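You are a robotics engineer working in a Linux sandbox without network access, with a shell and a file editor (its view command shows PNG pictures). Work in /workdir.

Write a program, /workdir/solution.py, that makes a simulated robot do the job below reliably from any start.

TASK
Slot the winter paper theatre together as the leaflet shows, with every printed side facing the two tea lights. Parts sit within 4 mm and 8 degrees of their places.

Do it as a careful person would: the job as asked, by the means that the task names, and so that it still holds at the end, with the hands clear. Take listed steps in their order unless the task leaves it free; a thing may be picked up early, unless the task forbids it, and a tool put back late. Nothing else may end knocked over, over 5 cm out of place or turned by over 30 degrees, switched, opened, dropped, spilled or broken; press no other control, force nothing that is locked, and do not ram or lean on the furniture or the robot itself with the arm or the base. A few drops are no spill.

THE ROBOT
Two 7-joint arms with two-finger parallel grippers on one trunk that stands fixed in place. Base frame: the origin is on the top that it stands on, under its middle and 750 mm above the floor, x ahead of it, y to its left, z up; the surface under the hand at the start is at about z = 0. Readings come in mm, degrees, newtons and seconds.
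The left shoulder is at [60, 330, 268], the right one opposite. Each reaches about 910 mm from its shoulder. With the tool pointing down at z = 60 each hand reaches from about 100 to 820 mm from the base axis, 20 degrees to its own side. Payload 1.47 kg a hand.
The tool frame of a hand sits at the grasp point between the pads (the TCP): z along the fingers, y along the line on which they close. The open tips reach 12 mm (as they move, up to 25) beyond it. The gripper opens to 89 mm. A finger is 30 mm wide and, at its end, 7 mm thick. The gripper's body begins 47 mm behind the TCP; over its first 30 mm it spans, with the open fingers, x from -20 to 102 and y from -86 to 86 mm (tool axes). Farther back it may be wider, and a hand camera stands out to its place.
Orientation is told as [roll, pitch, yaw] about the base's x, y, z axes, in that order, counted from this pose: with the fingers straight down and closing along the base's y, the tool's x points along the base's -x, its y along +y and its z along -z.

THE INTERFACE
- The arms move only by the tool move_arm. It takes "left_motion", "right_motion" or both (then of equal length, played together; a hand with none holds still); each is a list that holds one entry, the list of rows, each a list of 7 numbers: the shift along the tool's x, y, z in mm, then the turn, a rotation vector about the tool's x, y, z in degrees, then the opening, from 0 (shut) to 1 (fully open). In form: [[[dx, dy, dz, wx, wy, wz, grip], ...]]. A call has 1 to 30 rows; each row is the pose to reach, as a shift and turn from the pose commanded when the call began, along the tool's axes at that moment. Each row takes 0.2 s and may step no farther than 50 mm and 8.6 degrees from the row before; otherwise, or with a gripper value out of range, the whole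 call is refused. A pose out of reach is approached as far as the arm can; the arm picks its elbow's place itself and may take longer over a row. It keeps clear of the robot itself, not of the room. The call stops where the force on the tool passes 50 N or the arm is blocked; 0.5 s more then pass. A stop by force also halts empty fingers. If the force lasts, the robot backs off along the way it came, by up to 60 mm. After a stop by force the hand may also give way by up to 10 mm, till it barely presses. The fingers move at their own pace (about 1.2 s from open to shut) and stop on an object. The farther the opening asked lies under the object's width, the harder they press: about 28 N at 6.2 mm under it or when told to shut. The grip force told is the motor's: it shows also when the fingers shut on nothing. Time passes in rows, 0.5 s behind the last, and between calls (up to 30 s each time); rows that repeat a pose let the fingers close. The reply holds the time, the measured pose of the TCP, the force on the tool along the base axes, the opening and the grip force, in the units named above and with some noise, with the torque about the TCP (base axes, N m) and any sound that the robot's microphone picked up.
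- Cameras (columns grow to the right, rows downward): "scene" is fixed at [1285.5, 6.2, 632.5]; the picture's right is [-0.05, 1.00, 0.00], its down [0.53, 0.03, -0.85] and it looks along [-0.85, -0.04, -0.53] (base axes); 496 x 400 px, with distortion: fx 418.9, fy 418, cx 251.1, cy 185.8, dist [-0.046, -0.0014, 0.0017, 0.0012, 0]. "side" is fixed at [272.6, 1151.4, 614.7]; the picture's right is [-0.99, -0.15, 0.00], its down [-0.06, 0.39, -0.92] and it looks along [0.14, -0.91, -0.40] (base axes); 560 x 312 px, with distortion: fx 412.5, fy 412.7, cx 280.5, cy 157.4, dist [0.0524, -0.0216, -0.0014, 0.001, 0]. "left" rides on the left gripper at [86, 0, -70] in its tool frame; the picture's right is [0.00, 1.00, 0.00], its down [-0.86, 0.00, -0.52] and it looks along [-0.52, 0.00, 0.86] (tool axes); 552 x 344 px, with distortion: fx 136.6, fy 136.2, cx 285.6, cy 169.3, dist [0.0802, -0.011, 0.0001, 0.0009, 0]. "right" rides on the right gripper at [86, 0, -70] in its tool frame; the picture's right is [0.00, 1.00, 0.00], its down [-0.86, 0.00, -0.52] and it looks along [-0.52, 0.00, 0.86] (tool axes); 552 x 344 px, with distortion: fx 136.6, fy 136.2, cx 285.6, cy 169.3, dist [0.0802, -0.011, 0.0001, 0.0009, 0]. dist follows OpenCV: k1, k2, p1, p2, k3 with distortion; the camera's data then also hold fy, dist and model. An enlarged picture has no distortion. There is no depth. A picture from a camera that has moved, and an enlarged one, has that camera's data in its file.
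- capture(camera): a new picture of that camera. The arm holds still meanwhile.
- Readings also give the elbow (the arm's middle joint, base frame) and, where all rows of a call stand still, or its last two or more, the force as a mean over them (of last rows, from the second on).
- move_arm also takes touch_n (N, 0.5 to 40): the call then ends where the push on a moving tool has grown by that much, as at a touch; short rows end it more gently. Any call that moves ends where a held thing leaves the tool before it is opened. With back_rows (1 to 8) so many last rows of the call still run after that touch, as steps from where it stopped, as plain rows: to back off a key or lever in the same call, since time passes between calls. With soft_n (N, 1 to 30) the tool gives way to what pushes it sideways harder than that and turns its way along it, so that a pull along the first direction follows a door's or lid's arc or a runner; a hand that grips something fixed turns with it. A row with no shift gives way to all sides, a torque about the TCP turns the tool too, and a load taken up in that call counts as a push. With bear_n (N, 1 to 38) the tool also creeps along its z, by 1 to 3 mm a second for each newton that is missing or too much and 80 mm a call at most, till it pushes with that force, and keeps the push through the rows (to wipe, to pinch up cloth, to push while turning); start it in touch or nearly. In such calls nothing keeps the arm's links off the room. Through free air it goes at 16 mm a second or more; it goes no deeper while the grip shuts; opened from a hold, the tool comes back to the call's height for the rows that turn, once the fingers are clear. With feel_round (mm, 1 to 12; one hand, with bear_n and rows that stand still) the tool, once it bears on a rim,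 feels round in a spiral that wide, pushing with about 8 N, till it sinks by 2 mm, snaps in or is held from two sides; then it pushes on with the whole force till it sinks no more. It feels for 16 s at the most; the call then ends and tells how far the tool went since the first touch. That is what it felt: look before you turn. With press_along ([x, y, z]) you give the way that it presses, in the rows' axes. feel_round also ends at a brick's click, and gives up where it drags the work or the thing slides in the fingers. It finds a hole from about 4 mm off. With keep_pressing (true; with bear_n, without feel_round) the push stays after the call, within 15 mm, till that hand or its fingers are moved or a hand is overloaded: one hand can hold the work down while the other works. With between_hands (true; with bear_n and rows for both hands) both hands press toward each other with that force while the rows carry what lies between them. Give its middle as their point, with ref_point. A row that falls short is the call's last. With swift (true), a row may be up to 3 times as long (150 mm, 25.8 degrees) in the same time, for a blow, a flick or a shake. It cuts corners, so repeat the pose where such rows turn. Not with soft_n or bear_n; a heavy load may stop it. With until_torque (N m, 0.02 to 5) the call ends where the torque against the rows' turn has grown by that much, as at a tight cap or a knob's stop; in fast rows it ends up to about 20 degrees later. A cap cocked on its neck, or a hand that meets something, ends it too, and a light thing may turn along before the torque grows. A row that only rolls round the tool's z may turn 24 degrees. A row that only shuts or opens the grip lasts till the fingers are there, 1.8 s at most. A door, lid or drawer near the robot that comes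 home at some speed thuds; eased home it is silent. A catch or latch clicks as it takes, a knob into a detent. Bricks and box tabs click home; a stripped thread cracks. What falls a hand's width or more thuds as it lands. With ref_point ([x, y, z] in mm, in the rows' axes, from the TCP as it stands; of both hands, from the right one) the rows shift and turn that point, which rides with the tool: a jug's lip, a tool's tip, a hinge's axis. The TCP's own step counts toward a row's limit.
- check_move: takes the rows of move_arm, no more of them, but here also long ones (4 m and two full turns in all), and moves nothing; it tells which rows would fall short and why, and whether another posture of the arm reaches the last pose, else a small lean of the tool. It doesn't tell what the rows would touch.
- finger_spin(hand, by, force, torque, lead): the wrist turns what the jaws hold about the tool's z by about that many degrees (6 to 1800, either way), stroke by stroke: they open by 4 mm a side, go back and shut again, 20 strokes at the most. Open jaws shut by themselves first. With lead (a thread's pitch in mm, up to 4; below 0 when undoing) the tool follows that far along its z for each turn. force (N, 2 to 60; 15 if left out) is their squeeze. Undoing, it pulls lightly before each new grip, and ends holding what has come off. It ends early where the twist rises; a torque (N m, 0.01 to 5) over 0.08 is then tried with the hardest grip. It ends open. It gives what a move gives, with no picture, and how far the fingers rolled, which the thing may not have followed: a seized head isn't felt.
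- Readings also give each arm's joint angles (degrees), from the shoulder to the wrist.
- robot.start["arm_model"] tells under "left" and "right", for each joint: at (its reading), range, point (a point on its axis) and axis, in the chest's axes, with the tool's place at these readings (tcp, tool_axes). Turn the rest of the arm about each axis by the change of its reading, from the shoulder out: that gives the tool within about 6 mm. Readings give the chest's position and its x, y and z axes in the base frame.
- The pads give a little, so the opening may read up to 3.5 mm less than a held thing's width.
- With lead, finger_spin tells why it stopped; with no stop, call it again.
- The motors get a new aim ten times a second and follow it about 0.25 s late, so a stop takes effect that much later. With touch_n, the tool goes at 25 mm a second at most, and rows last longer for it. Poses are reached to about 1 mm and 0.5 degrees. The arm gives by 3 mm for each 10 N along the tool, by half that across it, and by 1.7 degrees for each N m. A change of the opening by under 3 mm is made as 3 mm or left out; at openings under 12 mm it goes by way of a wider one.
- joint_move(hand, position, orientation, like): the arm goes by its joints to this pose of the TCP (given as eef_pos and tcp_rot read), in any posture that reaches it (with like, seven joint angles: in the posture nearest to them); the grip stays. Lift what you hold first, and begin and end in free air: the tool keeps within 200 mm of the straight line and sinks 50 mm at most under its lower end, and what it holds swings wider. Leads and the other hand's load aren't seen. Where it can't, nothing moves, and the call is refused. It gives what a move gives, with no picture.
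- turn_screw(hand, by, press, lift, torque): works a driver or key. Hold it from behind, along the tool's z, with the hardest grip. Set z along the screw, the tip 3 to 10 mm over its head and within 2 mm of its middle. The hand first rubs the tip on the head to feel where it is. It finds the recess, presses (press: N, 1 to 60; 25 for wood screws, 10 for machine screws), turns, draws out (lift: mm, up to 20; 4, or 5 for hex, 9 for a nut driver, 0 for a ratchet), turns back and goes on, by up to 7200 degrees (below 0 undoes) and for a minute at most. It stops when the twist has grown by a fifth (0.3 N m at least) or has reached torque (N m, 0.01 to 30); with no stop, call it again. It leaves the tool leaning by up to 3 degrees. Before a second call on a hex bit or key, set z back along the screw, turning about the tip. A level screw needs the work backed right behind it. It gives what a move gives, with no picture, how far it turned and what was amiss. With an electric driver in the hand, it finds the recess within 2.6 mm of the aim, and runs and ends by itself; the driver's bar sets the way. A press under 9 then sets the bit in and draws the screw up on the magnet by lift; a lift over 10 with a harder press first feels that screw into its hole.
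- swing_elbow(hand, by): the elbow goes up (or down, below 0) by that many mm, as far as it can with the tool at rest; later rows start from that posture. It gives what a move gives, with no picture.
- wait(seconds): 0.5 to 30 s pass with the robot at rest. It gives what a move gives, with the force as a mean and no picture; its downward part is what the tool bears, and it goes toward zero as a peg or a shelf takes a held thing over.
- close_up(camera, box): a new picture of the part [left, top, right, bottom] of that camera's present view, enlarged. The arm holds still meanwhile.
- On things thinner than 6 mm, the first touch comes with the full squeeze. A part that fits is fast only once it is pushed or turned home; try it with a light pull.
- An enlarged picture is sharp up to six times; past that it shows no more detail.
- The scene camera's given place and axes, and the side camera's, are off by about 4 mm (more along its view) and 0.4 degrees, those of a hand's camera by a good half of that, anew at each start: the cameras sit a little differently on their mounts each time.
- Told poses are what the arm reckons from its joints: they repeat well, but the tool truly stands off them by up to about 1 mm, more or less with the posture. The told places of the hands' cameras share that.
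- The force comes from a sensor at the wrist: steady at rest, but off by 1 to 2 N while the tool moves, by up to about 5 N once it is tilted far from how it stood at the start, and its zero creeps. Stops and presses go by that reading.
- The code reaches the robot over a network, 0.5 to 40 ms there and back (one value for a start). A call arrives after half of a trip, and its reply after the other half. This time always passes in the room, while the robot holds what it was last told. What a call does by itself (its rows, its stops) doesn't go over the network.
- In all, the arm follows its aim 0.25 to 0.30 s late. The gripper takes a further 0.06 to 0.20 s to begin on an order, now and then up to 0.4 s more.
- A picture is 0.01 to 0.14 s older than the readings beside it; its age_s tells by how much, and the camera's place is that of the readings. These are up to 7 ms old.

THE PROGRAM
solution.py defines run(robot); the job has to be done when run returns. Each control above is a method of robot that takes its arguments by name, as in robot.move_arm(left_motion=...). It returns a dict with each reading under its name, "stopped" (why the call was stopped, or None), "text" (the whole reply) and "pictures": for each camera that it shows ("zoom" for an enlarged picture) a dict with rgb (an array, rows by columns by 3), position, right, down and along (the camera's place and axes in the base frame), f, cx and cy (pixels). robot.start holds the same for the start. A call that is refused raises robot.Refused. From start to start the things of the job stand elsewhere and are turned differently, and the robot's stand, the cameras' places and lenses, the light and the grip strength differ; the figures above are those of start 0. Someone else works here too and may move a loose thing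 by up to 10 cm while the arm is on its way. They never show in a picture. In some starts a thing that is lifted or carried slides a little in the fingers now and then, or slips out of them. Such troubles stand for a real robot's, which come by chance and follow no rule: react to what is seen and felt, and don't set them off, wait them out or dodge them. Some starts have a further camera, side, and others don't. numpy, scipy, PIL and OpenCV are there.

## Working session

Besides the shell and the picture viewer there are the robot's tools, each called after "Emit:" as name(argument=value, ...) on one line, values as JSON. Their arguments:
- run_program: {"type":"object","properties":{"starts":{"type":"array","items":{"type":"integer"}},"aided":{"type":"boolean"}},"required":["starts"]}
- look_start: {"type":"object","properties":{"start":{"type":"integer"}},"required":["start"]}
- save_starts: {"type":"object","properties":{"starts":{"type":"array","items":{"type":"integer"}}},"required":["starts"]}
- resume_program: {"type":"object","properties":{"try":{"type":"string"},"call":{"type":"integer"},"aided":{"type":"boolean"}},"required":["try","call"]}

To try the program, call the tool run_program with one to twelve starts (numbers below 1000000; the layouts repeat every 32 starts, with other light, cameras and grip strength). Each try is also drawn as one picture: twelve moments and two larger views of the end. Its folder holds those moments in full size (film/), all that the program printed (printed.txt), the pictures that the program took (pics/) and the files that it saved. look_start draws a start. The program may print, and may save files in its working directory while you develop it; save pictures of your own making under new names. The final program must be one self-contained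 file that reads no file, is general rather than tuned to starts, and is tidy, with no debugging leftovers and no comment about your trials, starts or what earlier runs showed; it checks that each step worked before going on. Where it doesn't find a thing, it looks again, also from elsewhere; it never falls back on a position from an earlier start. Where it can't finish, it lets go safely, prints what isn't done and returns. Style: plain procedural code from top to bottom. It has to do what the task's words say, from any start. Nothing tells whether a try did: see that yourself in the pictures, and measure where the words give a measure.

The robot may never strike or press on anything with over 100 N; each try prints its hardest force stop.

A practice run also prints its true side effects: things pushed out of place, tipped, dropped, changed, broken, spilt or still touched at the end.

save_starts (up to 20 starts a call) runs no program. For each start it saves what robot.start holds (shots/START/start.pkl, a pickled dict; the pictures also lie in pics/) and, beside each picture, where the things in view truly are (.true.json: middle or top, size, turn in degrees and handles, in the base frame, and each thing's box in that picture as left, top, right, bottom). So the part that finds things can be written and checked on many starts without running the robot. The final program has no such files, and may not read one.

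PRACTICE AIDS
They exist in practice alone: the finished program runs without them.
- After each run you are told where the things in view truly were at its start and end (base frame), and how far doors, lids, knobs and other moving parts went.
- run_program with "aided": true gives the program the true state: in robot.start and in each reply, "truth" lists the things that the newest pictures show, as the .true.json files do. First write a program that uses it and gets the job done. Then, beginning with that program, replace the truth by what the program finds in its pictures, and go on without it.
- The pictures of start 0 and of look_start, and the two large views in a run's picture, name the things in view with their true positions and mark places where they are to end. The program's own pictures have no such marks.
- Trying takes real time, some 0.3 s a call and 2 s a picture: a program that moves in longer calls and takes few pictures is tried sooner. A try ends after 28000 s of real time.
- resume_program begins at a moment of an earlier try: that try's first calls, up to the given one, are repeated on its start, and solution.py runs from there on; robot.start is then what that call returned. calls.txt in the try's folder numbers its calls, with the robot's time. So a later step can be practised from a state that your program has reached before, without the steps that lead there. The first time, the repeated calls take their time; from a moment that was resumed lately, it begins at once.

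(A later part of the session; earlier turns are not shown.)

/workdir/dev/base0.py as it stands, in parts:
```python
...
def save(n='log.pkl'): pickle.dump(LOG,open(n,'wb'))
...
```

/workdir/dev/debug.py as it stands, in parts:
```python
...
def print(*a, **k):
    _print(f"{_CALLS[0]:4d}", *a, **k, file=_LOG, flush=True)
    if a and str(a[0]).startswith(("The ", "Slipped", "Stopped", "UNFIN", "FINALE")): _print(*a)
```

```bash
cd /workdir && sed -n 1330,1700p solution.py
```

```text
        sides = [middles + rim + side * width * outward for side in (-1, 1)]
        (inner, open_to_view), (outer, _), (core, _) = (likeness(view, each) for each in (*sides, middles + rim / 2))
        body = (inner + core) / 2 * (1.3 - outer) - 0.3 - 0.3 * outer
        step = np.abs(np.subtract(*(sample(view, view["tones"], each)[..., 2] for each in sides)))
        flame, beside = (sample(view, view["tones"], middles + 16 * flames + each)[..., 1]
                         for each in (0, 9 * outward[:, ::3]))
        total += (open_to_view * (body + np.minimum(step / 0.15, 0.8) - 0.4)).mean(1)
        total += np.clip((np.median(beside, 1) - flame[:, 0]) / 0.38, 0, 0.4)
    return total / len(sightings)


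def find_light(sightings, name, spot, reach):
    """The support for the pose that fits a tea light best within `reach` of the spot, and that pose."""
    places, random = grid(span(reach, 7), span(reach, 7), [0]) + [*spot[:2], 0], np.random.default_rng(0)
    places[:, 2] = ground_under(places)
    places = places[distances_to(standing_boxes(name), places + [0, 0, 9]).min(1) > 8]
    ways = np.r_[[(9, 0, 0)], grid([19], range(0, 360, 45), [90, 135])]
    rows = (np.pad(places, ((0, 0), (0, 2)))[:, None] + np.pad(ways, ((0, 0), (2, 0)))).reshape(-1, 5)
    for size, count in ((6, 300), (4, 150), (3, 60), (2, 30), (1.5, 20), (1, 10), (0.5, 1)):
        views = blurred(sightings, spot, 0.4 * size)
        best, scores = best_shifts(lambda each: light_match(views, each, 1.5 + 0.6 * size), rows, count)
        rows = best.repeat(4000 // count, 0)
        rows = np.r_[best, rows + random.normal(size=rows.shape) * size * [0.5, 0.5, 0.3, 4, 2]]
    frame = pose(*best[0])
    if abs(frame[2, 2]) > 0.9:
        frame = pose(*best[0, :3])
    elif frame[2, 2] > 0.5:
        frame = frame @ pose(pitch=180)
    return scores[0], frame @ pose(z=-9)


def search_fallen_light(name):
    """Looks for a tea light round where it was last, wider and wider, and notes how it lies; tells if it shows."""
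    spot, found = middle_of(name), []
    for turn, reach in SEARCHES:
        sightings = [sighting(view, name) for view in views_from_all_sides(spot, reach, turn)]
        found.append(find_light(sightings, name, spot, reach))
        if found[-1][0] > 0.75:
            break
    support, frame = max(found, key=lambda option: option[0])
    if support > 0.6:
        set_loose(name, frame)
    return support > 0.6


# ---------------------------------------------------------------- choosing how to hold a part

def finger_pose(x, height, yaw, tilt, width, slide=0):
    """The tool's pose in a part's frame, with the lowest corner of the finger tips at that height."""
    corner = 15.5 * abs(np.sin(np.radians(tilt)))
    return pose(x, 0, height + corner, yaw) @ pose(slide, pitch=tilt) @ pose(z=tip_reach(width)) @ DOWN


def lean_of(grasp):
    """The angle by which the tool leans from the part's upright."""
    return np.degrees(np.arccos(np.clip(-grasp[2, 2], -1, 1)))


def usual_grasps(name):
    """The ways to hold a part that stands, as the tool's poses in the part's frame, and a cost for each. The sleigh
    and the tea lights belong so close to the curtain that the hand leans away from it, with the jaws along it."""
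    grip = PARTS[name]["grip"]
    if name in LIGHTS:
        ways = [(finger_pose(0, grip, 90, tilt, 37, slide), abs(tilt + 20) / 5)
                for tilt, slide in ((-15, -6), (-20, -4), (-28, 0), (-36, 3), (-45, 5))]
    elif name == "sleigh":
        along_its_ends = pose(2.3, 0, 25, pitch=-13.2) @ pose(z=-25)
        ways = [(along_its_ends @ finger_pose(0, grip, 90, tilt, 39, slide), abs(tilt + 20) / 3 + 9 - slide)
                for tilt, slide in ((-16, 5), (-20, 6), (-20, 9), (-24, 9), (-29, 9), (-35, 9))]
    else:
        ways = [(finger_pose(x, grip, yaw, tilt, 3), abs(tilt) / 3 + abs(x) / 8)
                for yaw in ([0] if name in COMBS else [0, 180]) for x in (span(50, 25) if name in PANELS else [0])
                for tilt in (span(14, 7) if name in COMBS else span(40 if x else 30, 10)) if x * tilt >= 0]
    return np.array([grasp for grasp, _ in ways]), np.array([cost for _, cost in ways])


@cache
def face_grasps(name):
    """The ways to take a card by its faces from any side, and a cost for each that grows as the hold gets poorer."""
    ways, heights = [], np.arange(100, -100, -1)
    for angle, x in grid([-15, 15, *range(-150, 210, 30)], span(75, 15)):
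        frame = pose(z=CARDS[name]["height"] / 2, pitch=angle) @ pose(x)
        covered = (depth_inside(name, at(frame, grid(span(15, 1), [0], heights))) > 0).reshape(31, -1).sum(0)
        first = (covered > 0).argmax()
        for depth in (10, 15, 22, 32):
            area = covered[:first + depth].sum()
            ways += [(frame @ finger_pose(0, heights[first] - depth, yaw, 0, 3), abs(x) / 12 + max(0, 350 - area) / 40)
                     for yaw in (0, 180) if area > 80]
    return np.array([grasp for grasp, _ in ways]), np.array([cost for _, cost in ways])


def turns_of(name):
    """The turns that leave the part looking the same."""
    return [pose(yaw=turn) for turn in range(0, 360, 20 if name in LIGHTS else 180 if name in COMBS else 360)]


def rise_over(support, frame):
    """How far a part at `frame` must rise to pass over what stands on that support."""
    tops = [top_of(each) for name, (stands_on, _) in state["parts"].items() if stands_on == support
            for each in part_boxes(name, part_pose(name))]
    return max(70, max(tops, default=0) + 30 - frame[2, 3])


def rooms_at(name, place, hands, grasps, taking=False):
    """For each hand, grasp and turn of the part, the clearance on the way straight down to it at that place."""
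    frame, opening = state["poses"][place[0]] @ place[1], PARTS[name]["jaws"][0 if taking else 2]
    tools = [frame @ turn @ grasp for grasp in grasps for turn in turns_of(name)]
    return np.reshape([comfort(hand, tools, opening, rise_over(place[0], frame), part_boxes(name, frame), name)
                       for hand in hands], (len(hands), len(grasps), -1))


def resting_places(name):
    """The free places in the racks where the part can be set down to be taken up otherwise."""
    free = [card for each, card in CARDS.items() if each == name or state["parts"][each][0] == "stage"]
    if name in LIGHTS:
        return [(card["rack"], raised(card["in_rack"], 8)) for card in free]
    return [(card["rack"], card["in_rack"] @ pose(yaw=turn)) for card in free for turn in (0, 180)
            if card["foot"] >= CARDS[name]["foot"]]


def merits(taking, placing, costs):
    """For each hand and grasp, how well it suits both ends of a carry; 0 or less where it does not."""
    room = np.minimum(taking.max(2), placing.max(2))
    merit = np.where(room > 0, (np.minimum(room, 28) + np.minimum(room, 80) / 100) * (1 - costs / 28), room)
    return np.where(costs < 22, merit, -99)


def best_carry(name, hands, grasps, costs, taking, to_stage=True):
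    """Where to carry the part next, and the merit of each hand and grasp for that. It is the part's place on the
    stage or, where no one grasp serves both for `taking` it and for placing it, a resting place."""
    goal, (usual, usual_costs) = ("stage", PARTS[name]["on_stage"]), usual_grasps(name)
    best = goal, merits(taking, rooms_at(name, goal, hands, grasps), costs) - 99 * (not to_stage)
    if best[1].max() < 7 and merits(taking, taking, costs).max() > 0:
        placing = rooms_at(name, goal, HANDS, usual)
        for rest in resting_places(name):
            legs = merits(taking, rooms_at(name, rest, hands, grasps), costs) / 2
            if legs.max() > max(best[1].max(), 0) and best[1].max() < 10:
                onward = merits(rooms_at(name, rest, HANDS, usual, True), placing, usual_costs)
                legs = np.minimum(legs, onward.max() / 2)
                best = (rest, legs) if legs.max() > max(best[1].max(), 0) else best
    return best


def plan(name):
    """How to take up a part that stands: the merit, the hand, and the grasp with the part turned to suit it."""
    grasps, costs = usual_grasps(name)
    taking = rooms_at(name, state["parts"][name], HANDS, grasps, True)
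    _, table = best_carry(name, HANDS, grasps, costs, taking)
    hand, grasp = np.unravel_index(table.argmax(), table.shape)
    return table.max(), HANDS[hand], grasps[grasp], turns_of(name)[taking[hand, grasp].argmax()]


# ---------------------------------------------------------------- taking a part and setting it down

def still_there(hand, thing, reach):
    """Measures the thing afresh from where the hand is; tells if it is within `reach` of where it was."""
    if thing in LIGHTS:
        return measure_light(look(hand, around(state["poses"][thing], 36)), thing)
    middle = state["poses"][thing] @ pose(40 * (thing == "panel rack"))
    return measure(look(hand, around(middle, 150)), thing, reach)


def approach(hand, support, local, rise, near):
    """Brings the tool to `near` above its pose `local` on the support, by way of `rise` above it. Where the stage
    or a rack does not show as it was, the hand goes up again and looks for it. Tells if the tool is there."""
    def target(height):
        return raised(state["poses"][support] @ local, height)

    for found_again in (False, True):
        before = state["poses"][support]
        if not bring(hand, target(rise)):
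            raise Unfinished(f"the way to the {support} is not clear")
        if still_there(hand, support, 8) or found_again:
            stopped = glide(hand, target(near + 10), 5, touch_n=6)
            if not stopped and (still_there(hand, support, 6) or found_again):
                glide(hand, target(near), 2.5, touch_n=4)
                return True
            lift(hand, (target(rise) - tool_pose(hand))[2, 3])
            if stopped:
                return False
        if support in LIGHTS:
            return False
        if not search(support, 120):
            raise Unfinished(f"the {support} cannot be found")
        if norm((state["poses"][support] - before)[:2, 3]) > 5:
            return False
    return False


def note_held(name, hand, grasp):
    """Notes the part as held in that grasp, but for how far the tool stands off it along the pads."""
    miss = untwist(inv(tool_pose(hand)) @ part_pose(name) @ grasp)
    state["parts"][name] = (hand, twist(miss @ ALONG_PADS) @ inv(grasp))


def take(name):
    """Takes the part up from where it stands. One that is not there has to be looked for."""
    merit, hand, grasp, turn = plan(name)
    if merit <= -3:
        raise Unfinished(f"no hand reaches both the {name} and its place")
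    part, (support, local) = PARTS[name], state["parts"][name]
    state["parts"][name] = support, local @ turn
    rise = rise_over(support, part_pose(name))
    set_grip(hand, part["jaws"][0])
    if approach(hand, support, local @ turn @ grasp, rise, part["height"] - part["grip"] + 4):
        if not glide(hand, part_pose(name) @ grasp, 4, touch_n=6):
            set_grip(hand, part["jaws"][1])
            if holds(hand):
                note_held(name, hand, grasp)
            else:
                set_grip(hand, part["jaws"][0])
        if state["parts"][name][0] != hand:
            note_lost(name)
        lift(hand, rise)
    else:
        note_lost(name)


def rub(hand, seat, support, shifts):
    """Bears lightly on the held part while it passes level through these shifts (x, y) from its seat."""
    tool = tool_pose(hand)
    corners = np.r_[[tool[:2, 3]], seat[:2, 3] + shifts @ state["poses"][support][:2, :2].T]
    steps = np.linspace(0, 4 / 3, 25)[1:] * len(shifts)
    path = [np.interp(steps, range(len(corners)), each) for each in corners.T]
    rows = [[*spot, 0, 0, 0, grip_of(hand)] for spot in at(inv(tool), np.c_[(*path, 0 * steps + tool[2, 3])]).tolist()]
    call("move_arm", **{hand + "_motion": [rows]}, bear_n=4, press_along=(-tool[2, :3]).tolist())


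def lower(hand, support, local, back, on_top):
    """Lowers the held part, `back` mm behind where the tool's pose `local` would seat it; how far short of its seat it
    stays. Where it catches, the hand rubs it round in small loops. A part that goes on top is swayed first, which tips
    the panels in the play of their slots till the notches meet, and ends in the middle."""
    def short():
        return (tool_pose(hand) - seat)[2, 3]

    seat, centre, sways = state["poses"][support] @ local, [(0, 0)], [[(0, -PLAY - 0.5)], [(0, PLAY + 0.5)]] * 2
    loops = [np.r_[ring(radius, 0, 8)[[*range(8), 0], :2], centre] for radius in (1.5, 3)]
    if glide(hand, state["poses"][support] @ pose(0, back, -5) @ local, 1, touch_n=3.5) and short() > 1.5:
        rub(hand, seat, support, [(0, back)])
    for shifts in sways + loops + sways if on_top else loops:
        if short() > 3:
            rub(hand, seat, support, shifts)
    if on_top and norm((tool_pose(hand) - seat)[:2, 3]) > 2.5:
        rub(hand, seat, support, centre)
    return short()


def put(name, support, local, allowed):
    """Sets the held part into that place, and lets go if it comes to rest within `allowed` of its seat; tells if so.
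    A finger tips each panel to the back of its slot's play, so that the first comb meets them all alike."""
    hand, held = state["parts"][name]
    rise = rise_over(support, state["poses"][support] @ local)
    local = local @ turns_of(name)[rooms_at(name, (support, local), [hand], [inv(held)]).argmax()]
    back = PLAY if support == "stage" and name == COMBS[0] else 0
    if not approach(hand, support, pose(0, back) @ local @ inv(held), rise, PARTS[name]["sink"] + 5):
        return False
    seated = -4 < lower(hand, support, local @ inv(held), back, local[2, 3] > 100) < allowed
    if seated:
        state["parts"][name] = (support, local)
        set_grip(hand, grip_width(hand) + 11)
        if support == "stage" and name in PANELS:
            glide(hand, pose(*state["poses"]["stage"][:3, 1] * (PLAY + 4.5)) @ tool_pose(hand), 1)
    lift(hand, rise)
    if seated and not in_place(hand, name):
        note_lost(name)
    return seated


def in_place(hand, name):
    """Whether the part shows where it has been put, leaning as it may, to the hand's camera or the scene's."""
    still_there(hand, state["parts"][name][0], 6)
    if name in LIGHTS:
        state["poses"][name] = part_pose(name)
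        return still_there(hand, name, 0) and norm((state["poses"][name] - part_pose(name))[:2, 3]) < 3
    frames = np.array([part_pose(name) @ pose(0, y, roll=roll) for y, roll in grid(span(4, 2), span(3, 1.5))])
    sightings = (sighting(look(camera, surroundings(name)), name) for camera in (hand, "scene"))
    return any(match([each], frames, card_edges(name, 2.5, 150), 2.5).max() > SURE / 2 for each in sightings)


# ---------------------------------------------------------------- a part that has slid in the fingers or fallen

def meet(name, poses):
    """Brings the held card and the other hand together in free air, that hand at one of these poses in the card's
    frame, the tools leaning toward each other; tells which pose it is, or None."""
    hand, held = state["parts"][name]
    places = grid((320, 420, 520), span(250, 125), (200, 280), (-30, 0, 30), (0, -25), (-20, 0, 20))
    trays = np.array([at(state["poses"][rack], [*tray[:2], 0]) for rack, tray in TRAYS.items()])
    to_tray = norm(places[:, None, :2] - trays[:, :2], axis=2).min(1)
    to_stage = norm(places[:, :2] - state["poses"]["stage"][:2, 3], axis=1)
    costs = (places[:, 2] + norm(places[:, 3:], axis=1) + np.maximum(to_tray, 70) - np.minimum(to_stage, 200)) / 10
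    for number, far in enumerate(poses):
        ways = {hand: held[2, :3], other(hand): far[:3, 2]}
        half = np.arccos(np.clip(ways[hand] @ far[:3, 2], -1, 1)) / 2
        turn, _ = Rotation.align_vectors([[0, side * np.sin(half), -np.cos(half)] for side in (-1, 1)],
                                         [ways[each] for each in HANDS])
        centred = twist([0, 0, 0, *turn.as_rotvec(degrees=True)]) @ pose(z=-CARDS[name]["height"] / 2)
        frames = np.array([pose(*place) @ centred for place in places])
        rooms = np.min([comfort(hand, raised(frames @ inv(held), -25), grip_width(hand)),
                        comfort(other(hand), raised(frames @ far, -25), 20),
                        [box_gap(part_boxes(name, frame), standing_boxes() + fixed_boxes()) for frame in frames]], 0)
        for best in np.argsort(costs - np.minimum(rooms, 45))[:3]:
            if rooms[best] > 20 and bring(hand, frames[best] @ inv(held)) and travel(other(hand), frames[best] @ far):
                return number
    return None


def slanted(pads, frame, slant):
    """The pose of a card that is pinched edge to edge, turned so that its normal has that share along the line on
    which the pads close."""
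    normal = pads[:3, :3].T @ frame[:3, 1]
    wanted = normal * [1, 0, 1] / norm(normal[::2]) * np.sqrt(1 - slant ** 2) + [0, slant, 0]
    return pads @ twist([0, 0, 0, *np.degrees(np.cross(normal, wanted))]) @ inv(pads) @ frame


def measure_held(name):
    """Corrects how the card lies in the fingers. The other hand's camera shows that, with the hand's own where the
    card is pinched by its edges. The jaws leave it free to swing round the pads, and to have been mistaken for its
    other side."""
    hand, before = state["parts"][name][0], state["parts"][name]
    pinched, pads = grip_width(hand) > 6, tool_pose(hand) @ pose(z=15)
    views = [look(each, surroundings(name)) for each in (HANDS if pinched else [other(hand)])]
    frames = [pads @ pose(pitch=swing) @ inv(pads) @ part_pose(name) for swing in span(36, 4)]
    squared = np.r_[0, 0, 0, np.cross([0, 1, 0], before[1][1, :3])]
    free = np.eye(6) - np.outer(squared, squared) if pinched else ALONG_PADS
    for margin, size in ((14, 9), (4, 2.5)):
        sightings = [held_sighting(view, name, margin) for view in views]
        frame = refit(sightings, name, frames, size, free)
        frames = [slanted(pads, frame, before[1][1, 1]) if pinched else frame] * 6
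        state["parts"][name] = (hand, inv(tool_pose(hand)) @ frames[0])
    turned = refit(sightings, name, flipped(name, np.array(frames[:1]))[1:].repeat(2, 0), 2.5, ALONG_PADS)
    supports = [support_for(sightings, name, frame) + 0.3 * max(print_match(sightings, name, frame[None])[0], 0)
                for frame in (frames[0], turned)]
    if supports[1] > supports[0] + 0.025:
        state["parts"][name] = (hand, inv(tool_pose(hand)) @ turned)
    if max(supports) < SURE:
        state["parts"][name] = before


def inspect(name):
    """Has the other hand's camera look at the held card along the line on which the fingers close, from behind."""
    hand, held = state["parts"][name]
    turn = inv(held)
    turn[:3, 3] = 0, 0, CARDS[name]["height"] / 2
    poses = [turn @ pose(roll=side) @ pose(yaw=roll) @ pose(-60, 0, -110)
             for side in (-90, 90) for roll in (0, 180, 90, -90)]
    set_grip(other(hand), 20)
    if meet(name, [each for each in poses if each[1, 2] < 0.7]) is not None:
        measure_held(name)


def room_beside(grasps, holding, width):
    """The room that a hand has to take a card in each of these grasps, beside the one that holds it."""
    boxes = hand_boxes(holding, width + 6)
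    return np.array([3 * min(box_gap(hand_boxes(grasp @ pose(z=-back), 18), boxes) for back in (0, 40)) - 8
                     for grasp in grasps])


def room_above(name, holding, width):
    """The room that a grasp leaves for the other hand to take the card from above."""
    ways = grid((CARDS[name]["grip"], CARDS[name]["height"] - 10), (0, 180), (-30, 0, 30))
    rooms = room_beside([finger_pose(0, *way, 3) for way in ways], holding, width)
    return (np.minimum(rooms, 24) - 8 * (ways[:, 0] != ways[0, 0]) - np.abs(ways[:, 2]) / 6).max()


def times_tried(grasp, tried):
    return sum(norm((grasp - each)[:3, 3]) < 12 for each in tried)


def taking_grasps(name, tried):
    """The best grasps for the other hand to take the held card in: so that it can set it down, or else so that it
    can pass it back."""
```

```bash
cd /workdir && sed -n 1700,2030p solution.py
```

```text
    can pass it back."""
    giver, held = state["parts"][name]
    grasps, costs = face_grasps(name)
    rooms, leans = room_beside(grasps, inv(held), grip_width(giver)), np.array([lean_of(grasp) for grasp in grasps])
    costs = costs + [4 * times_tried(grasp, tried) for grasp in grasps]
    usable = (rooms > 0) & (leans < 35)
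    if usable.any():
        taking = rooms[None, usable, None]
        _, (scores,) = best_carry(name, [other(giver)], grasps[usable], (costs + leans / 3)[usable], taking)
        if scores.max() > 0:
            return grasps[usable][np.argsort(-scores)[:6]]
    usable = (rooms > 0) & (leans < 125)
    usable[np.flatnonzero(usable)[np.argsort(costs[usable])[60:]]] = False
    usable |= (rooms > 0) & (costs < 5) & (CARDS[name]["width"] < 60)
    scores = np.minimum(rooms[usable], [room_above(name, grasp, 3) for grasp in grasps[usable]]) - 2 * costs[usable]
    return grasps[usable][np.argsort(-scores)[:6]]


def hand_over(name, tried):
    """Passes the card to the other hand, and looks how it lies in the hand that has it in the end."""
    giver, grasps = state["parts"][name][0], taking_grasps(name, tried)
    taker, pinched = other(giver), grip_width(giver) > 6
    set_grip(taker, 18)
    number = meet(name, grasps @ pose(z=-55))
    if number is None:
        raise Unfinished(f"the {name} cannot be passed to the other hand")
    grasp = grasps[number]
    if pinched:
        measure_held(name)
    target = pose(*-tool_pose(giver)[:3, 2] * pinched) @ part_pose(name) @ grasp
    if norm(untwist(inv(tool_pose(taker)) @ target)[3:]) > 30:
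        return
    glide(taker, target @ pose(z=-55), 5)
    if not glide(taker, target, 3, touch_n=3):
        with suppress(Dropped):
            set_grip(taker, 0)
    if holds(taker) and grip_width(taker) < 5:
        note_held(name, taker, grasp)
    else:
        tried.append(grasp)
    leaving = other(state["parts"][name][0])
    set_grip(leaving, grip_width(leaving) + 11)
    glide(leaving, tool_pose(leaving) @ pose(z=-60), 8)
    inspect(name)


def settled(name, frame):
    """The card's pose, laid flat on the ground if it is nearly so."""
    middle, up = at(frame, [0, 0, CARDS[name]["height"] / 2]), frame[:3, 1] * np.sign(frame[2, 1])
    if up[2] < np.cos(np.radians(3)) or abs(middle[2] - 1.5 - ground_under(middle)) > 2:
        return frame
    level = twist([*middle[:2], ground_under(middle) + 1.5, *np.degrees(np.cross(up, [0, 0, 1]))])
    return level @ pose(*-middle) @ frame


def search_card(name):
    """Looks for a card round where it was last, wider and wider, and notes where it is; the sightings that show it."""
    spot = middle_of(name)
    places = resting_places(name) + [("stage", CARDS[name]["on_stage"] @ turn) for turn in turns_of(name)]
    seats = np.array([state["poses"][support] @ local for support, local in places])
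    for turn, reach in SEARCHES:
        sightings = [sighting(view, name) for view in views_from_all_sides(spot, reach, turn)]
        frame = find_card(sightings, name, spot, reach, seats)
        if support_for(sightings, name, frame) > SURE:
            misses = np.array([untwist(inv(seat) @ frame) for seat in seats])
            seated = (norm(misses[:, :3], axis=1) < 2.5) & (norm(misses[:, 3:], axis=1) < 7)
            set_loose(name, settled(name, frame))
            if seated.any():
                state["parts"][name] = places[seated.argmax()]
            return sightings
    raise Unfinished(f"the {name} cannot be found")


def levelled(name, grasp, width):
    """A pinch as it is and, where the card lies askew, with the jaws level and as deep as its lower edge."""
    slope = np.arcsin((part_pose(name) @ grasp)[2, 1])
    if not 7 < np.degrees(abs(slope)) < 35:
        return [(grasp, width)]
    across = width * np.cos(slope) + 3 * abs(np.sin(slope))
    middle = grasp @ pose(z=tip_reach(width), roll=np.degrees(slope))
    return [(grasp, width), (middle @ pose(z=width / 2 * abs(np.sin(slope)) - tip_reach(across)), across)]


def loose_grasps(name):
    """The ways to pick up a loose card: each as the grasp, the width held, the opening to come with, and a cost."""
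    ways = [(grasp, 3, opening, cost + min(lean_of(grasp), 45) / 8 + (opening < 16) * 3)
            for grasp, cost in zip(*face_grasps(name)) for opening in (16, 10)]
    spares = (24, 18) if name == "night sky" else (10, 6)
    for rank, (x, z, angle, width) in enumerate(PINCHES[name]):
        for roll, yaw, tilt in grid((-90, 90), (-90, 90), (0, -15, 15)):
            square = pose(x, 0, z, pitch=-angle) @ pose(roll=roll) @ finger_pose(0, -1.5, yaw, tilt, width)
            low_side = 10 * np.sign(square[1, 0] * square[1, 2])
            lowest = at(square, grid([low_side], [1.5 - width / 2, width / 2 - 1.5], [24]))
            if not tilt or depth_inside(name, lowest).min() > 0:
                ways += [(grasp, across, across + spare, 8 + rank / 2 + abs(tilt) / 4 + 3 * narrow + 4 * askew)
                         for askew, (grasp, across) in enumerate(levelled(name, square, width))
                         for narrow, spare in enumerate(spares)]
    return ways


def ways_out(name, rim, floor):
    """The shifts over the floor that give a card with that rim the most room."""
    middle = middle_of(name)
    walls = np.array([each for each in standing_boxes(name) + low_boxes() + fixed_boxes() if top_of(each) > floor + 1])
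    nearest = min((state["poses"][thing] for thing in ("stage", *PLATES)), key=lambda each: norm(each[:3, 3] - middle))
    ways = at(pose(yaw=yaw_of(nearest)), np.concatenate([ring(length, 0, 24) for length in (20, 35, 50, 70, 95)]))
    gaps = distances_to(walls, rim * [1, 1, 0] + [0, 0, floor + 1.5] + ways[:, None])
    rooms = np.minimum((gaps - [40 * (top_of(each) > floor + 55) for each in walls]).min(2), 24)
    scores = rooms.min(1) + rooms.mean(1) - norm(ways, axis=1) / 10 - (norm(middle + ways, axis=1) - norm(middle)) / 12
    walls[:, 3, :3] = np.maximum(walls[:, 3, :3] - 1, 1.5)
    paths = ways[:, None, None] * np.linspace(0, 1, 25)[:, None, None]
    touching = np.array([(distances_to(walls, rim + path).min(2) == 0).sum(1) for path in paths])
    free = (touching.max(1) <= touching[:, 0]) & [ground_under(middle + way) == floor for way in ways]
    return ways[free][np.argsort(-scores[free])[:8]]


def shoving_poses(name, way, floor):
    """Where the shut finger tips can start to slide a card that way: behind its edge, or on its face. Each as the
    tool's pose, whether it pushes the edge, and a cost."""
    inner = card_edges(name, 8, 80)[2]
    spot = inner[(np.minimum(depth_inside(name, inner), 8) - norm(inner - inner.mean(0), axis=1) / 20).argmax()]
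    options = [(pose(*at(part_pose(name), spot), yaw) @ finger_pose(0, 1.5, 0, tilt, 0), False, 20 + abs(tilt) / 3)
               for yaw in range(0, 360, 30) for tilt in (0, -15, 15)]
    track = pose(*at(part_pose(name), inner.mean(0))[:2], floor, np.degrees(np.arctan2(way[1], way[0])))
    rim = at(inv(track) @ part_pose(name), card_edges(name, 1, 300)[0])
    for yaw, length, width in ((90, 11, 19), (270, 11, 19), (0, 19, 11), (180, 19, 11)):
        for aside in (0, -3, 3):
            start = track @ pose(rim[np.abs(rim[:, 1] - aside) < width, 0].min(initial=0) - length, aside)
            if ground_under(start[:3, 3]) == floor:
                options.append((start @ finger_pose(0, 1.5, yaw, 0, 0), True, length / 2 + abs(aside) - 5))
    return options


def shove(name):
    """Slides a card that lies hemmed in to where there is more room; tells if there is such a place."""
    rim = at(part_pose(name), card_edges(name, 1, 80)[0])
    floor, options = ground_under(rim[rim[:, 2].argmin()]), []
    for rank, way in enumerate(ways_out(name, rim, floor)):
        starts = shoving_poses(name, way, floor)
        tools = np.array([tool for tool, _, _ in starts])
        for hand in HANDS:
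            rooms = np.min([comfort(hand, pose(*way * share) @ tools, 0, rise, name=name)
                            for share, rise in ((0, 80), (0.5, 0), (1, 80))], 0)
            options += [(min(room, 20) - cost - 2 * rank, hand, way, tool, pushes)
                        for room, (tool, pushes, cost) in zip(rooms, starts) if room > 0]
    if not options:
        return False
    _, hand, way, tool, pushes = max(options, key=lambda option: option[0])
    set_grip(hand, 0)
    if bring(hand, raised(tool, 90)):
        if not glide(hand, raised(tool, 7), 5, touch_n=4):
            glide(hand, raised(tool, -5), 0.8, touch_n=2)
            if pushes:
                glide(hand, raised(tool_pose(hand), 1.5))
                glide(hand, pose(*way * (1 + 4 / norm(way))) @ tool_pose(hand), 4, touch_n=4)
            else:
                glide(hand, pose(*way) @ tool_pose(hand), 4, bear_n=3, press_along=(-tool_pose(hand)[2, :3]).tolist())
        lift(hand, 90)
    note_lost(name)
    return True


def pick_up(name, sightings, tried):
    """Picks up a loose card by its faces or, where it lies flat, by its edges, and not where it has been tried."""
    frame, options = part_pose(name), []
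    ways = [way for way in loose_grasps(name) if (frame @ way[0])[2, 2] < -0.4]
    tools = np.array([frame @ grasp @ pose(z=-3 * (width > 3)) for grasp, width, _, _ in ways])
    held_widths, openings = np.array([way[1:3] for way in ways]).T
    for hand in HANDS:
        rooms = np.min([comfort(hand, tools @ pose(z=-back), widths, rise, part_boxes(name, frame), name)
                        for back, widths, rise in ((0, openings, 80), (45, openings, 80), (0, held_widths, 0))], 0)
        options += [(min(room, 16) + min(room, 90) / 100 - way[3] - 8 * times_tried(way[0], tried), hand, way)
                    for room, way in zip(rooms, ways) if room > 0]
    options = [(merit + (12 if lean_of(way[0]) < 35 else max(room_above(name, *way[:2]), -4) / 2), hand, way)
               for merit, hand, way in sorted(options, key=lambda option: -option[0])[:80]]
    merit, hand, way = max(options, key=lambda option: option[0], default=(-99, None, None))
    if merit < -6 and shove(name):
        return
    if not options:
        raise Unfinished(f"the {name} lies where no hand can take it")
    grasp, width, opening, _ = way
    tried.append(grasp)
    set_grip(hand, opening)
    before = frame @ grasp @ pose(z=-45)
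    if bring(hand, raised(before, 80)) and not glide(hand, before, 5, touch_n=4):
        sightings = sightings + [sighting(look(hand, surroundings(name)), name)]
        set_loose(name, settled(name, refit(sightings, name, [frame] * 10, 2)))
        target = part_pose(name) @ grasp
        glide(hand, target @ pose(z=-45), 5)
        if not glide(hand, target @ pose(z=-7), 4, touch_n=3):
            glide(hand, target @ pose(z=5 * (width > 3)), 0.6, touch_n=2)
        if (inv(target) @ tool_pose(hand))[2, 3] > -4:
            set_grip(hand, 0, max(tip_reach(width) - tip_reach(opening), 0))
            if holds(hand) and abs(grip_width(hand) - width) < 5:
                note_held(name, hand, grasp)
                lift(hand, 120)
                if width == 3:
                    inspect(name)
                return
        set_grip(hand, opening)
        glide(hand, target @ pose(z=-45), 5)
    lift(hand, 80)
    note_lost(name)


def stand_up(name):
    """Finds a tea light that may have tumbled. Unless it stands in its well, a hand takes it across its body and sets
    it on a rack's plate, so far upright that it tips onto its base. Tells if it was found."""
    if not search_fallen_light(name):
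        return False
    well = LIGHTS[name]["on_stage"]
    if norm((state["poses"]["stage"] @ well - part_pose(name))[:2, 3]) < 4 and part_pose(name)[2, 2] > 0.9:
        state["parts"][name] = ("stage", well)
        return True
    leans = span(105, 7.5)
    tool = pose(z=tip_reach(37) - 4) @ DOWN
    grasps = np.array([pose(z=9, pitch=lean) @ tool for lean in leans])
    as_upright = np.array([pose(z=17, pitch=lean) @ tool for lean in np.clip(leans, -55, 55)])
    taking = rooms_at(name, state["parts"][name], HANDS, grasps, True)
    place, table = best_carry(name, HANDS, as_upright, np.abs(leans) / 8, taking, False)
    if table.max() <= 0:
        raise Unfinished(f"the {name} lies where no hand can take it")
    number, best = np.unravel_index(table.argmax(), table.shape)
    hand, target = HANDS[number], part_pose(name) @ turns_of(name)[taking[number, best].argmax()] @ grasps[best]
    opening, holding, _ = LIGHTS[name]["jaws"]
    set_grip(hand, opening)
    arrived = bring(hand, raised(target, 70))
    note_lost(name)
    if arrived:
        if not glide(hand, target, 4, touch_n=4):
            set_grip(hand, holding)
        if holds(hand):
            state["parts"][name] = (hand, inv(as_upright[best]))
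        lift(hand, 70)
        if holds(hand):
            put(name, *place, 12)
    return True


# ---------------------------------------------------------------- making room round the stage

def ease_of(names, stage):
    """How well a hand could set each of these parts on a stage at that pose, once the earlier parts stand on it."""
    known, eases = (state["poses"]["stage"], dict(state["parts"])), []
    state["poses"]["stage"] = stage
    for name, part in PARTS.items():
        if name in names:
            grasps, costs = usual_grasps(name)
            placing = rooms_at(name, ("stage", part["on_stage"]), HANDS, grasps)
            eases.append(merits(placing, placing, costs).max())
        state["parts"][name] = ("stage", part["on_stage"])
    state["poses"]["stage"], state["parts"] = known
    return np.array(eases)


def better_places():
    """Places close by for the stage, the best first, if some part is hard to set on it where it stands."""
    stage, waiting = state["poses"]["stage"], [name for name in PARTS if state["parts"][name][0] != "stage"]
    eases = ease_of(waiting, stage)
    if eases.min() > 12:
        return []
    tight = [name for name, ease in zip(waiting, eases) if ease < 25]
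    walls = fixed_boxes() + low_boxes()[2:] + [each for name in waiting for each in part_boxes(name, part_pose(name))]
    options = []
    for way in np.r_[ring(36, 0, 8), [[0, 0, 0]]]:
        for turn in span(22, 11):
            gaps = [box_gap([box(stage @ pose(*way * share, turn * share), (-95, 95), (-100, 100), (0, 18))], walls)
                    for share in (0, 0.5, 1)]
            if min(gaps[1:]) >= min(gaps[0], 8):
                place = stage @ pose(*way, turn)
                options.append((min(ease_of(tight, place).min(), 20) - norm(way) / 20 - abs(turn) / 10, place))
    return [place for ease, place in sorted(options, key=lambda option: -option[0]) if ease > eases.min() + 2]


def shift_stage():
    """Slides the stage to a better place, if it needs one, by the wall between a well and its edge."""
    grasps = np.array([pose(x, y, 0, yaw + flip) @ finger_pose(0, 13.5, 0, 0, 26) for flip in (0, 180)
                       for x, y, yaw in ((-81, -70, 90), (81, -70, 90), (-62, -87.5, 0), (62, -87.5, 0))])
    for place in better_places():
        rooms = np.array([np.minimum(*(comfort(hand, raised(frame @ grasps, 6), 33, 80)
                                       for frame in (state["poses"]["stage"], place))) for hand in HANDS])
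        if rooms.max() > 5:
            break
    else:
        return
    hand, grasp = HANDS[rooms.max(1).argmax()], grasps[rooms.max(0).argmax()]
    set_grip(hand, 33)
    if approach(hand, "stage", grasp, 90, 14):
        if not glide(hand, state["poses"]["stage"] @ grasp, 1, touch_n=3):
            set_grip(hand, 0)
            if holds(hand):
                glide(hand, place @ grasp, 1.5, touch_n=12)
                slid = tool_pose(hand) @ inv(grasp)
                state["poses"]["stage"] = state["judged"] = pose(*slid[:2, 3], 0, yaw_of(slid))
            set_grip(hand, 30)
        lift(hand, 90)
        if not search("stage", 48):
            raise Unfinished("the stage cannot be found")


def make_room():
    """Judges the stage's place at first, and again whenever it has been found somewhere else."""
    for _ in range(3):
        if norm((state["poses"]["stage"] - state["judged"])[:2, 3]) > 20:
            state["judged"] = state["poses"]["stage"]
            shift_stage()


# ---------------------------------------------------------------- the job

def deliver(name, tried):
    """Puts the held part in its place, or else where it can be taken up anew, or else into the other hand. After
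    each miss it looks how the card lies in the fingers."""
    for to_stage, allowed in ((True, 3), (True, 4.5), (True, 4.5), (False, 4.5), (False, 4.5)):
        hand, held = state["parts"][name]
        place, merit = best_carry(name, [hand], [inv(held)], np.array([lean_of(inv(held)) / 3]),
                                  np.full((1, 1, 1), 99), to_stage)
        if merit.max() <= -3:
            break
        if put(name, *place, allowed if name in CARDS else 3 if place[0] == "stage" else 12):
            return
        if name in CARDS:
            inspect(name)
    if name in LIGHTS:
        raise Unfinished(f"the {name} cannot be set down")
    hand_over(name, tried)


def draw_back():
    """Takes the hands out from between things, along their fingers."""
    for hand in sorted(HANDS, key=lambda each: -state["openings"][each]):
```

```bash
cd /workdir && ls runs/042_start70 | grep -v '^v0\|^fit\|^s0\|^state'; wc runs/042_start70/log.txt; tail -c 3500 runs/042_start70/log.txt; df -h /workdir | tail -1
```

```text
calls.txt
film
film.png
log.txt
pics
printed.txt
solution.py
  399  4416 23412 runs/042_start70/log.txt
ure figure rack [-0.14  0.26 -0.07 -0.02] z 0.44 0.59 201 201
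 810    gripped [-0.9 -0.  -0.5  0.1  0.7  0.2] 38.8 18.9
 813    [ lifted [-0.1 -0.9  0. ] yaw 0 tilt 0 ] w 38.8 call 813
 813    deliver sleigh left stage [  0. -70.] [[19.]]
 819    measure stage [-0.1   0.85  0.31  0.01] z 0.27 0.93 191 207
 822    measure stage [ 0.23  0.29 -0.01 -0.01] z 0.26 0.85 192 208
 824    [ near [ 0.1 -1.1  0.1] yaw 1 tilt 0 ] w 38.8 call 824
 825    lowered [ 0.  -0.1 -0.2  0.   0.1  0.1] short 0.2 [-0.3, -0.7, 0.3]
 827    [ placed [ 0.3 -0.9  0.2] yaw 1 tilt 0 ] w 48.8 call 827
 830    leans nights:0.2/0 hill:0.1/0 forest:-0.0/0 icicle:-0.1/0 curtai:-0.2/0 firstc:0.0/0 second:-0.0/0 starcr:0.8/0
 831    measure stage [-0.07 -0.21  0.03  0.02] z 0.3 0.84 191 191
 832 == first tea light call 832 t 1511.4
 832 first tea light left merit 28 grasp [ -0. -12.  35.  16. -16.  89.]
 836    measure first tea light [ 0.92  0.38 -0.2 ] 0.83 48
 838    measure first tea light [-0.03  0.22  0.03] 0.83 48
 841    gripped [-0.2 -0.4 -0.2 -0.2  0.1 -0.4] 35.5 10.9
 844    [ lifted [ 0.5  0.1 -0.9] yaw -87 tilt 0 ] w 35.5 call 844
 844    deliver first tea light left stage [-62. -70.] [[22.]]
 847    measure stage [-0.4  -0.31 -0.3   0.03] z -0.0 0.95 224 224
 850    measure stage [ 0.43  0.82 -0.03 -0.05] z -0.03 0.81 174 174
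 852    [ near [ 0.1  0.1 -0.9] yaw -87 tilt 0 ] w 35.5 call 852
 853    lowered [-0.3  0.3 -0.6  0.   0.1  0.1] short 0.7 [-0.6, -0.3, 0.4]
 855    [ placed [-0.4 -0.2  0.5] yaw -87 tilt 0 ] w 45.6 call 855
 858    leans nights:0.2/0 hill:0.1/0 forest:-0.0/0 icicle:-0.1/0 curtai:-0.2/0 firstc:0.0/0 second:-0.0/0 starcr:-0.2/0
 859    measure stage [-0.04 -0.5   0.02 -0.03] z -0.01 0.95 224 224
 860    measure first tea light [0.18 0.42 0.02] 0.83 48
 860 == second tea light call 860 t 1552.5
 860 second tea light left merit 28 grasp [ -0. -12.  35.  16. -16.  89.]
 864    measure second tea light [ 0.67  0.78 -0.22] 0.85 48
 866    measure second tea light [ 0.15 -0.76 -0.03] 0.82 48
 869    gripped [-0.6 -0.4 -0.3 -0.1 -0.  -0. ] 35.1 11.5
 872    [ lifted [0.4 1.  0. ] yaw 117 tilt 0 ] w 35.1 call 872
 872    deliver second tea light left stage [ 62. -70.] [[22.]]
 876    measure stage [0.02 0.17 0.12 0.  ] z 0.12 0.84 224 224
 879    measure stage [-0.38  0.49  0.25  0.01] z 0.37 0.64 170 170
 881    [ near [ 0.1  1.2 -0.3] yaw 116 tilt 0 ] w 35.1 call 881
 883    bore -0.1
 883    lowered [-0.4 -0.4  0.2  0.4 -0.  -0.2] short -0.1 [-2.5, -1.5, 3.7]
 885    [ placed [1.  1.7 0.1] yaw 117 tilt 0 ] w 45.6 call 885
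 888    leans nights:-0.1/0 hill:-0.2/0 forest:-0.3/0 icicle:-0.4/0 curtai:-0.4/0 firstc:-0.3/0 second:-0.3/0 starcr:-0.4/0
 889    measure stage [ 0.47  0.62 -0.25  0.24] z 0.12 0.86 223 223
 890    measure second tea light [ 0.25  0.3  -0.1 ] 0.83 48
 897    measure stage [-0.24 -0.95  0.05 -0.24] z 0.17 0.96 148 148
 899    measure stage [-0.15  0.44 -0.17 -0.03] z -0.0 0.96 147 147
 901    lean moon crest [0.5 0. ] 0.63
 902    leans nights:-0.1/0 hill:-0.2/0 forest:-0.3/0 icicle:-0.4/0 curtai:-0.4/0 firstc:-0.3/0 second:-0.3/0 starcr:-0.4/0
 906    measure stage [ 0.41  0.01  0.08 -0.  ] z 0.08 0.96 168 168
 908    measure stage [0.54 0.2  0.03 0.03] z 0.11 0.96 169 169
 910    lean star crest [0. 0.] 0.61
 911    leans nights:-0.1/0 hill:-0.2/0 forest:-0.3/0 icicle:-0.4/0 curtai:-0.4/0 firstc:-0.3/0 second:-0.3/0 starcr:-0.4/0
 911 The theatre is put together.
 914 FINALE t 1627.4 calls 914 seen 15 worst 1.4 odd {} []
/dev/vda        252G   11G   71G  14% /
```

Emit:
run_program(starts=[103,109], aided=false)

```text
start 103: the program ran to its end; ended at 978 s after 567 calls; force stops 0; side effects: none; picture: runs/043_start103/film.png
truly, at the start (base frame, mm): theatre stage middle [518.0, -61.0, 9.0], turned -107.0 degrees; curtain panel middle [540.0, -411.0, 61.0], turned 92.0 degrees; icicle panel middle [623.0, -408.0, 61.0], turned 92.0 degrees; forest panel middle [503.0, -413.0, 61.0], turned 92.0 degrees; hill panel middle [583.0, -410.0, 61.0], turned 92.0 degrees; night sky panel middle [463.0, -414.0, 61.0], turned 92.0 degrees; card cottage middle [514.0, 250.0, 37.0], turned 90.0 degrees; card deer middle [514.0, 318.0, 34.0], turned 90.0 degrees; card fox middle [569.0, 288.0, 29.0], turned 90.0 degrees; card snowman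 middle [569.0, 350.0, 34.0], turned 90.0 degrees; card sleigh middle [569.0, 221.0, 23.0], turned 90.0 degrees; notched comb middle [539.0, -294.0, 20.0], turned -178.0 degrees; battery tea light middle [639.0, 230.0, 23.0], turned 90.0 degrees; notched comb middle [537.0, -257.0, 20.0], turned -178.0 degrees; battery tea light middle [623.0, 303.0, 23.0], turned 75.0 degrees; star crest middle [459.0, 285.0, 28.0], turned 90.0 degrees
truly, at the end (base frame, mm): theatre stage middle [523.0, -61.0, 9.0], turned -106.0 degrees; curtain panel middle [489.0, -51.0, 62.0], turned -106.0 degrees; icicle panel middle [518.0, -59.0, 62.0], turned -106.0 degrees; forest panel middle [547.0, -68.0, 62.0], turned -106.0 degrees; hill panel middle [576.0, -76.0, 62.0], turned -106.0 degrees; night sky panel middle [605.0, -85.0, 62.0], turned -106.0 degrees; card cottage middle [584.0, -102.0, 38.0], turned -106.0 degrees; card deer middle [566.0, -55.0, 35.0], turned -107.0 degrees; card fox middle [524.0, -92.0, 30.0], turned -106.0 degrees; card snowman middle [515.0, -17.0, 35.0], turned -107.0 degrees; card sleigh middle [455.0, -43.0, 24.0], turned -106.0 degrees; notched comb middle [529.0, -129.0, 117.0], turned 164.0 degrees; battery tea light middle [473.0, 18.0, 30.0], turned 4.0 degrees; notched comb middle [565.0, -6.0, 117.0], turned 164.0 degrees; battery tea light middle [439.0, -101.0, 30.0], turned 128.0 degrees; star crest middle [490.0, -51.0, 143.0], turned -107.0 degrees
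The theatre is put together.

start 109: the program ran to its end; ended at 860 s after 519 calls; force stops 0; side effects: none; picture: runs/043_start109/film.png
truly, at the start (base frame, mm): theatre stage middle [513.0, -234.0, 9.0], turned 12.0 degrees; curtain panel middle [541.0, -599.0, 61.0], turned 85.0 degrees; icicle panel middle [623.0, -607.0, 61.0], turned 85.0 degrees; forest panel middle [503.0, -595.0, 61.0], turned 85.0 degrees; hill panel middle [583.0, -603.0, 61.0], turned 85.0 degrees; night sky panel middle [463.0, -591.0, 61.0], turned 85.0 degrees; card cottage middle [514.0, 50.0, 37.0], turned 90.0 degrees; card deer middle [514.0, 118.0, 34.0], turned 90.0 degrees; card fox middle [569.0, 88.0, 29.0], turned 90.0 degrees; card snowman middle [569.0, 150.0, 34.0], turned 90.0 degrees; card sleigh middle [569.0, 21.0, 23.0], turned 90.0 degrees; notched comb middle [554.0, -483.0, 20.0], turned 175.0 degrees; battery tea light middle [345.0, 70.0, 18.0], turned 167.0 degrees; notched comb middle [558.0, -446.0, 20.0], turned 175.0 degrees; battery tea light middle [635.0, 207.0, 23.0], turned 30.0 degrees; star crest middle [459.0, 85.0, 28.0], turned 90.0 degrees
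truly, at the end (base frame, mm): theatre stage middle [518.0, -234.0, 9.0], turned 11.0 degrees; curtain panel middle [525.0, -268.0, 62.0], turned 11.0 degrees; icicle panel middle [519.0, -239.0, 62.0], turned 11.0 degrees; forest panel middle [513.0, -209.0, 62.0], turned 11.0 degrees; hill panel middle [508.0, -180.0, 62.0], turned 11.0 degrees; night sky panel middle [502.0, -151.0, 62.0], turned 11.0 degrees; card cottage middle [526.0, -161.0, 38.0], turned 11.0 degrees; card deer middle [493.0, -198.0, 35.0], turned 11.0 degrees; card fox middle [546.0, -218.0, 30.0], turned 11.0 degrees; card snowman middle [483.0, -261.0, 35.0], turned 11.0 degrees; card sleigh middle [533.0, -302.0, 24.0], turned 11.0 degrees; notched comb middle [576.0, -197.0, 117.0], turned 101.0 degrees; battery tea light middle [592.0, -290.0, 30.0], turned 38.0 degrees; notched comb middle [451.0, -222.0, 117.0], turned 101.0 degrees; battery tea light middle [471.0, -314.0, 30.0], turned 38.0 degrees; star crest middle [525.0, -268.0, 143.0], turned 11.0 degrees
The theatre is put together.
```

```bash
mkdir -p /workdir/dev/ends && cd /workdir && cat > dev/judge.py <<'E'
"""judge.py FILE: each line 'START <true end list as printed by run_program>'"""
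import re,sys,numpy as np
P={'curtain panel':(0,-35,62),'icicle panel':(0,-5,62),'forest panel':(0,25,62),'hill panel':(0,55,62),'night sky panel':(0,85,62),
'card cottage':(22,70,38),'card deer':(-18,40,35),'card fox':(29.3,10,30),'card snowman':(-40,-20,34.5),'card sleigh':(1.3,-70,23.5),
'notched comb':(64,25,117),'battery tea light':(62,-70,29.5),'star crest':(0,-35,142.5)}
for line in open(sys.argv[1]):
    if not line.strip(): continue
    s,rest=line.split(' ',1)
    L=[(n.strip(),np.array(eval(p)),float(t)) for n,p,t in re.findall(r'([a-z ]+) middle (\[[^\]]*\]), turned (-?[\d.]+)',rest)]
    _,c,t=[l for l in L if l[0]=='theatre stage'][0]
    a=np.radians(t);R=np.array([[np.cos(a),np.sin(a)],[-np.sin(a),np.cos(a)]])
    out=[];sides=[]
    for n,p,tt in L:
        if n not in P: continue
        q=np.r_[R@(p-c)[:2],p[2]];g=np.array(P[n],float);da=(tt-t+180)%360-180
        if n in('notched comb','battery tea light'):
            g[0]*=np.sign(q[0]);sides.append((n,np.sign(q[0])));da=0 if 'light' in n else (tt-t)%180-90
        out.append((round(float(np.linalg.norm(q-g)),1),abs(da),n))
    print(s,'parts',len(out),'both sides',len(set(sides))==4,'worst mm',max(out)[::2],'worst turn',max(o[1] for o in out))
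E
cat > dev/ends/043.txt <<'E'
103 theatre stage middle [523.0, -61.0, 9.0], turned -106.0 degrees; curtain panel middle [489.0, -51.0, 62.0], turned -106.0 degrees; icicle panel middle [518.0, -59.0, 62.0], turned -106.0 degrees; forest panel middle [547.0, -68.0, 62.0], turned -106.0 degrees; hill panel middle [576.0, -76.0, 62.0], turned -106.0 degrees; night sky panel middle [605.0, -85.0, 62.0], turned -106.0 degrees; card cottage middle [584.0, -102.0, 38.0], turned -106.0 degrees; card deer middle [566.0, -55.0, 35.0], turned -107.0 degrees; card fox middle [524.0, -92.0, 30.0], turned -106.0 degrees; card snowman middle [515.0, -17.0, 35.0], turned -107.0 degrees; card sleigh middle [455.0, -43.0, 24.0], turned -106.0 degrees; notched comb middle [529.0, -129.0, 117.0], turned 164.0 degrees; battery tea light middle [473.0, 18.0, 30.0], turned 4.0 degrees; notched comb middle [565.0, -6.0, 117.0], turned 164.0 degrees; battery tea light middle [439.0, -101.0, 30.0], turned 128.0 degrees; star crest middle [490.0, -51.0, 143.0], turned -107.0 degrees
109 theatre stage middle [518.0, -234.0, 9.0], turned 11.0 degrees; curtain panel middle [525.0, -268.0, 62.0], turned 11.0 degrees; icicle panel middle [519.0, -239.0, 62.0], turned 11.0 degrees; forest panel middle [513.0, -209.0, 62.0], turned 11.0 degrees; hill panel middle [508.0, -180.0, 62.0], turned 11.0 degrees; night sky panel middle [502.0, -151.0, 62.0], turned 11.0 degrees; card cottage middle [526.0, -161.0, 38.0], turned 11.0 degrees; card deer middle [493.0, -198.0, 35.0], turned 11.0 degrees; card fox middle [546.0, -218.0, 30.0], turned 11.0 degrees; card snowman middle [483.0, -261.0, 35.0], turned 11.0 degrees; card sleigh middle [533.0, -302.0, 24.0], turned 11.0 degrees; notched comb middle [576.0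, -197.0, 117.0], turned 101.0 degrees; battery tea light middle [592.0, -290.0, 30.0], turned 38.0 degrees; notched comb middle [451.0, -222.0, 117.0], turned 101.0 degrees; battery tea light middle [471.0, -314.0, 30.0], turned 38.0 degrees; star crest middle [525.0, -268.0, 143.0], turned 11.0 degrees
E
python dev/judge.py dev/ends/043.txt
cat > dev/lastpics.py <<'E'
"""lastpics.py OUT RUN...: for each run, the hand's view over the star crest (shows the moon's front) and the last scene zoom"""
from PIL import Image, ImageDraw
import glob,os,re,sys
runs=sys.argv[2:]
W=Image.new('RGB',(1500,330*len(runs)))
for r,run in enumerate(runs):
    fs=sorted(glob.glob(run+'/pics/*.png'),key=lambda f:int(re.findall(r'/(\d+)_',f)[-1]))
    for i,f in enumerate(fs[-5:-4]+fs[-3:-2]+fs[-1:]):
        im=Image.open(f).convert('RGB'); s=min(500/im.width,330/im.height); W.paste(im.resize((int(im.width*s),int(im.height*s)),Image.LANCZOS),(i*500,r*330))
    ImageDraw.Draw(W).text((4,r*330+4),run,fill=(255,255,0))
W.save(sys.argv[1])
E
python dev/lastpics.py /tmp/m.png runs/043_start103 runs/043_start109; ls runs/043_start103 | head; ls runs/043_start103/pics | wc -l
```

```text
103 parts 15 both sides True worst mm (0.9, 'star crest') worst turn 1.0
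109 parts 15 both sides True worst mm (1.3, 'card fox') worst turn 0.0
calls.txt
film
film.png
pics
printed.txt
solution.py
276
```

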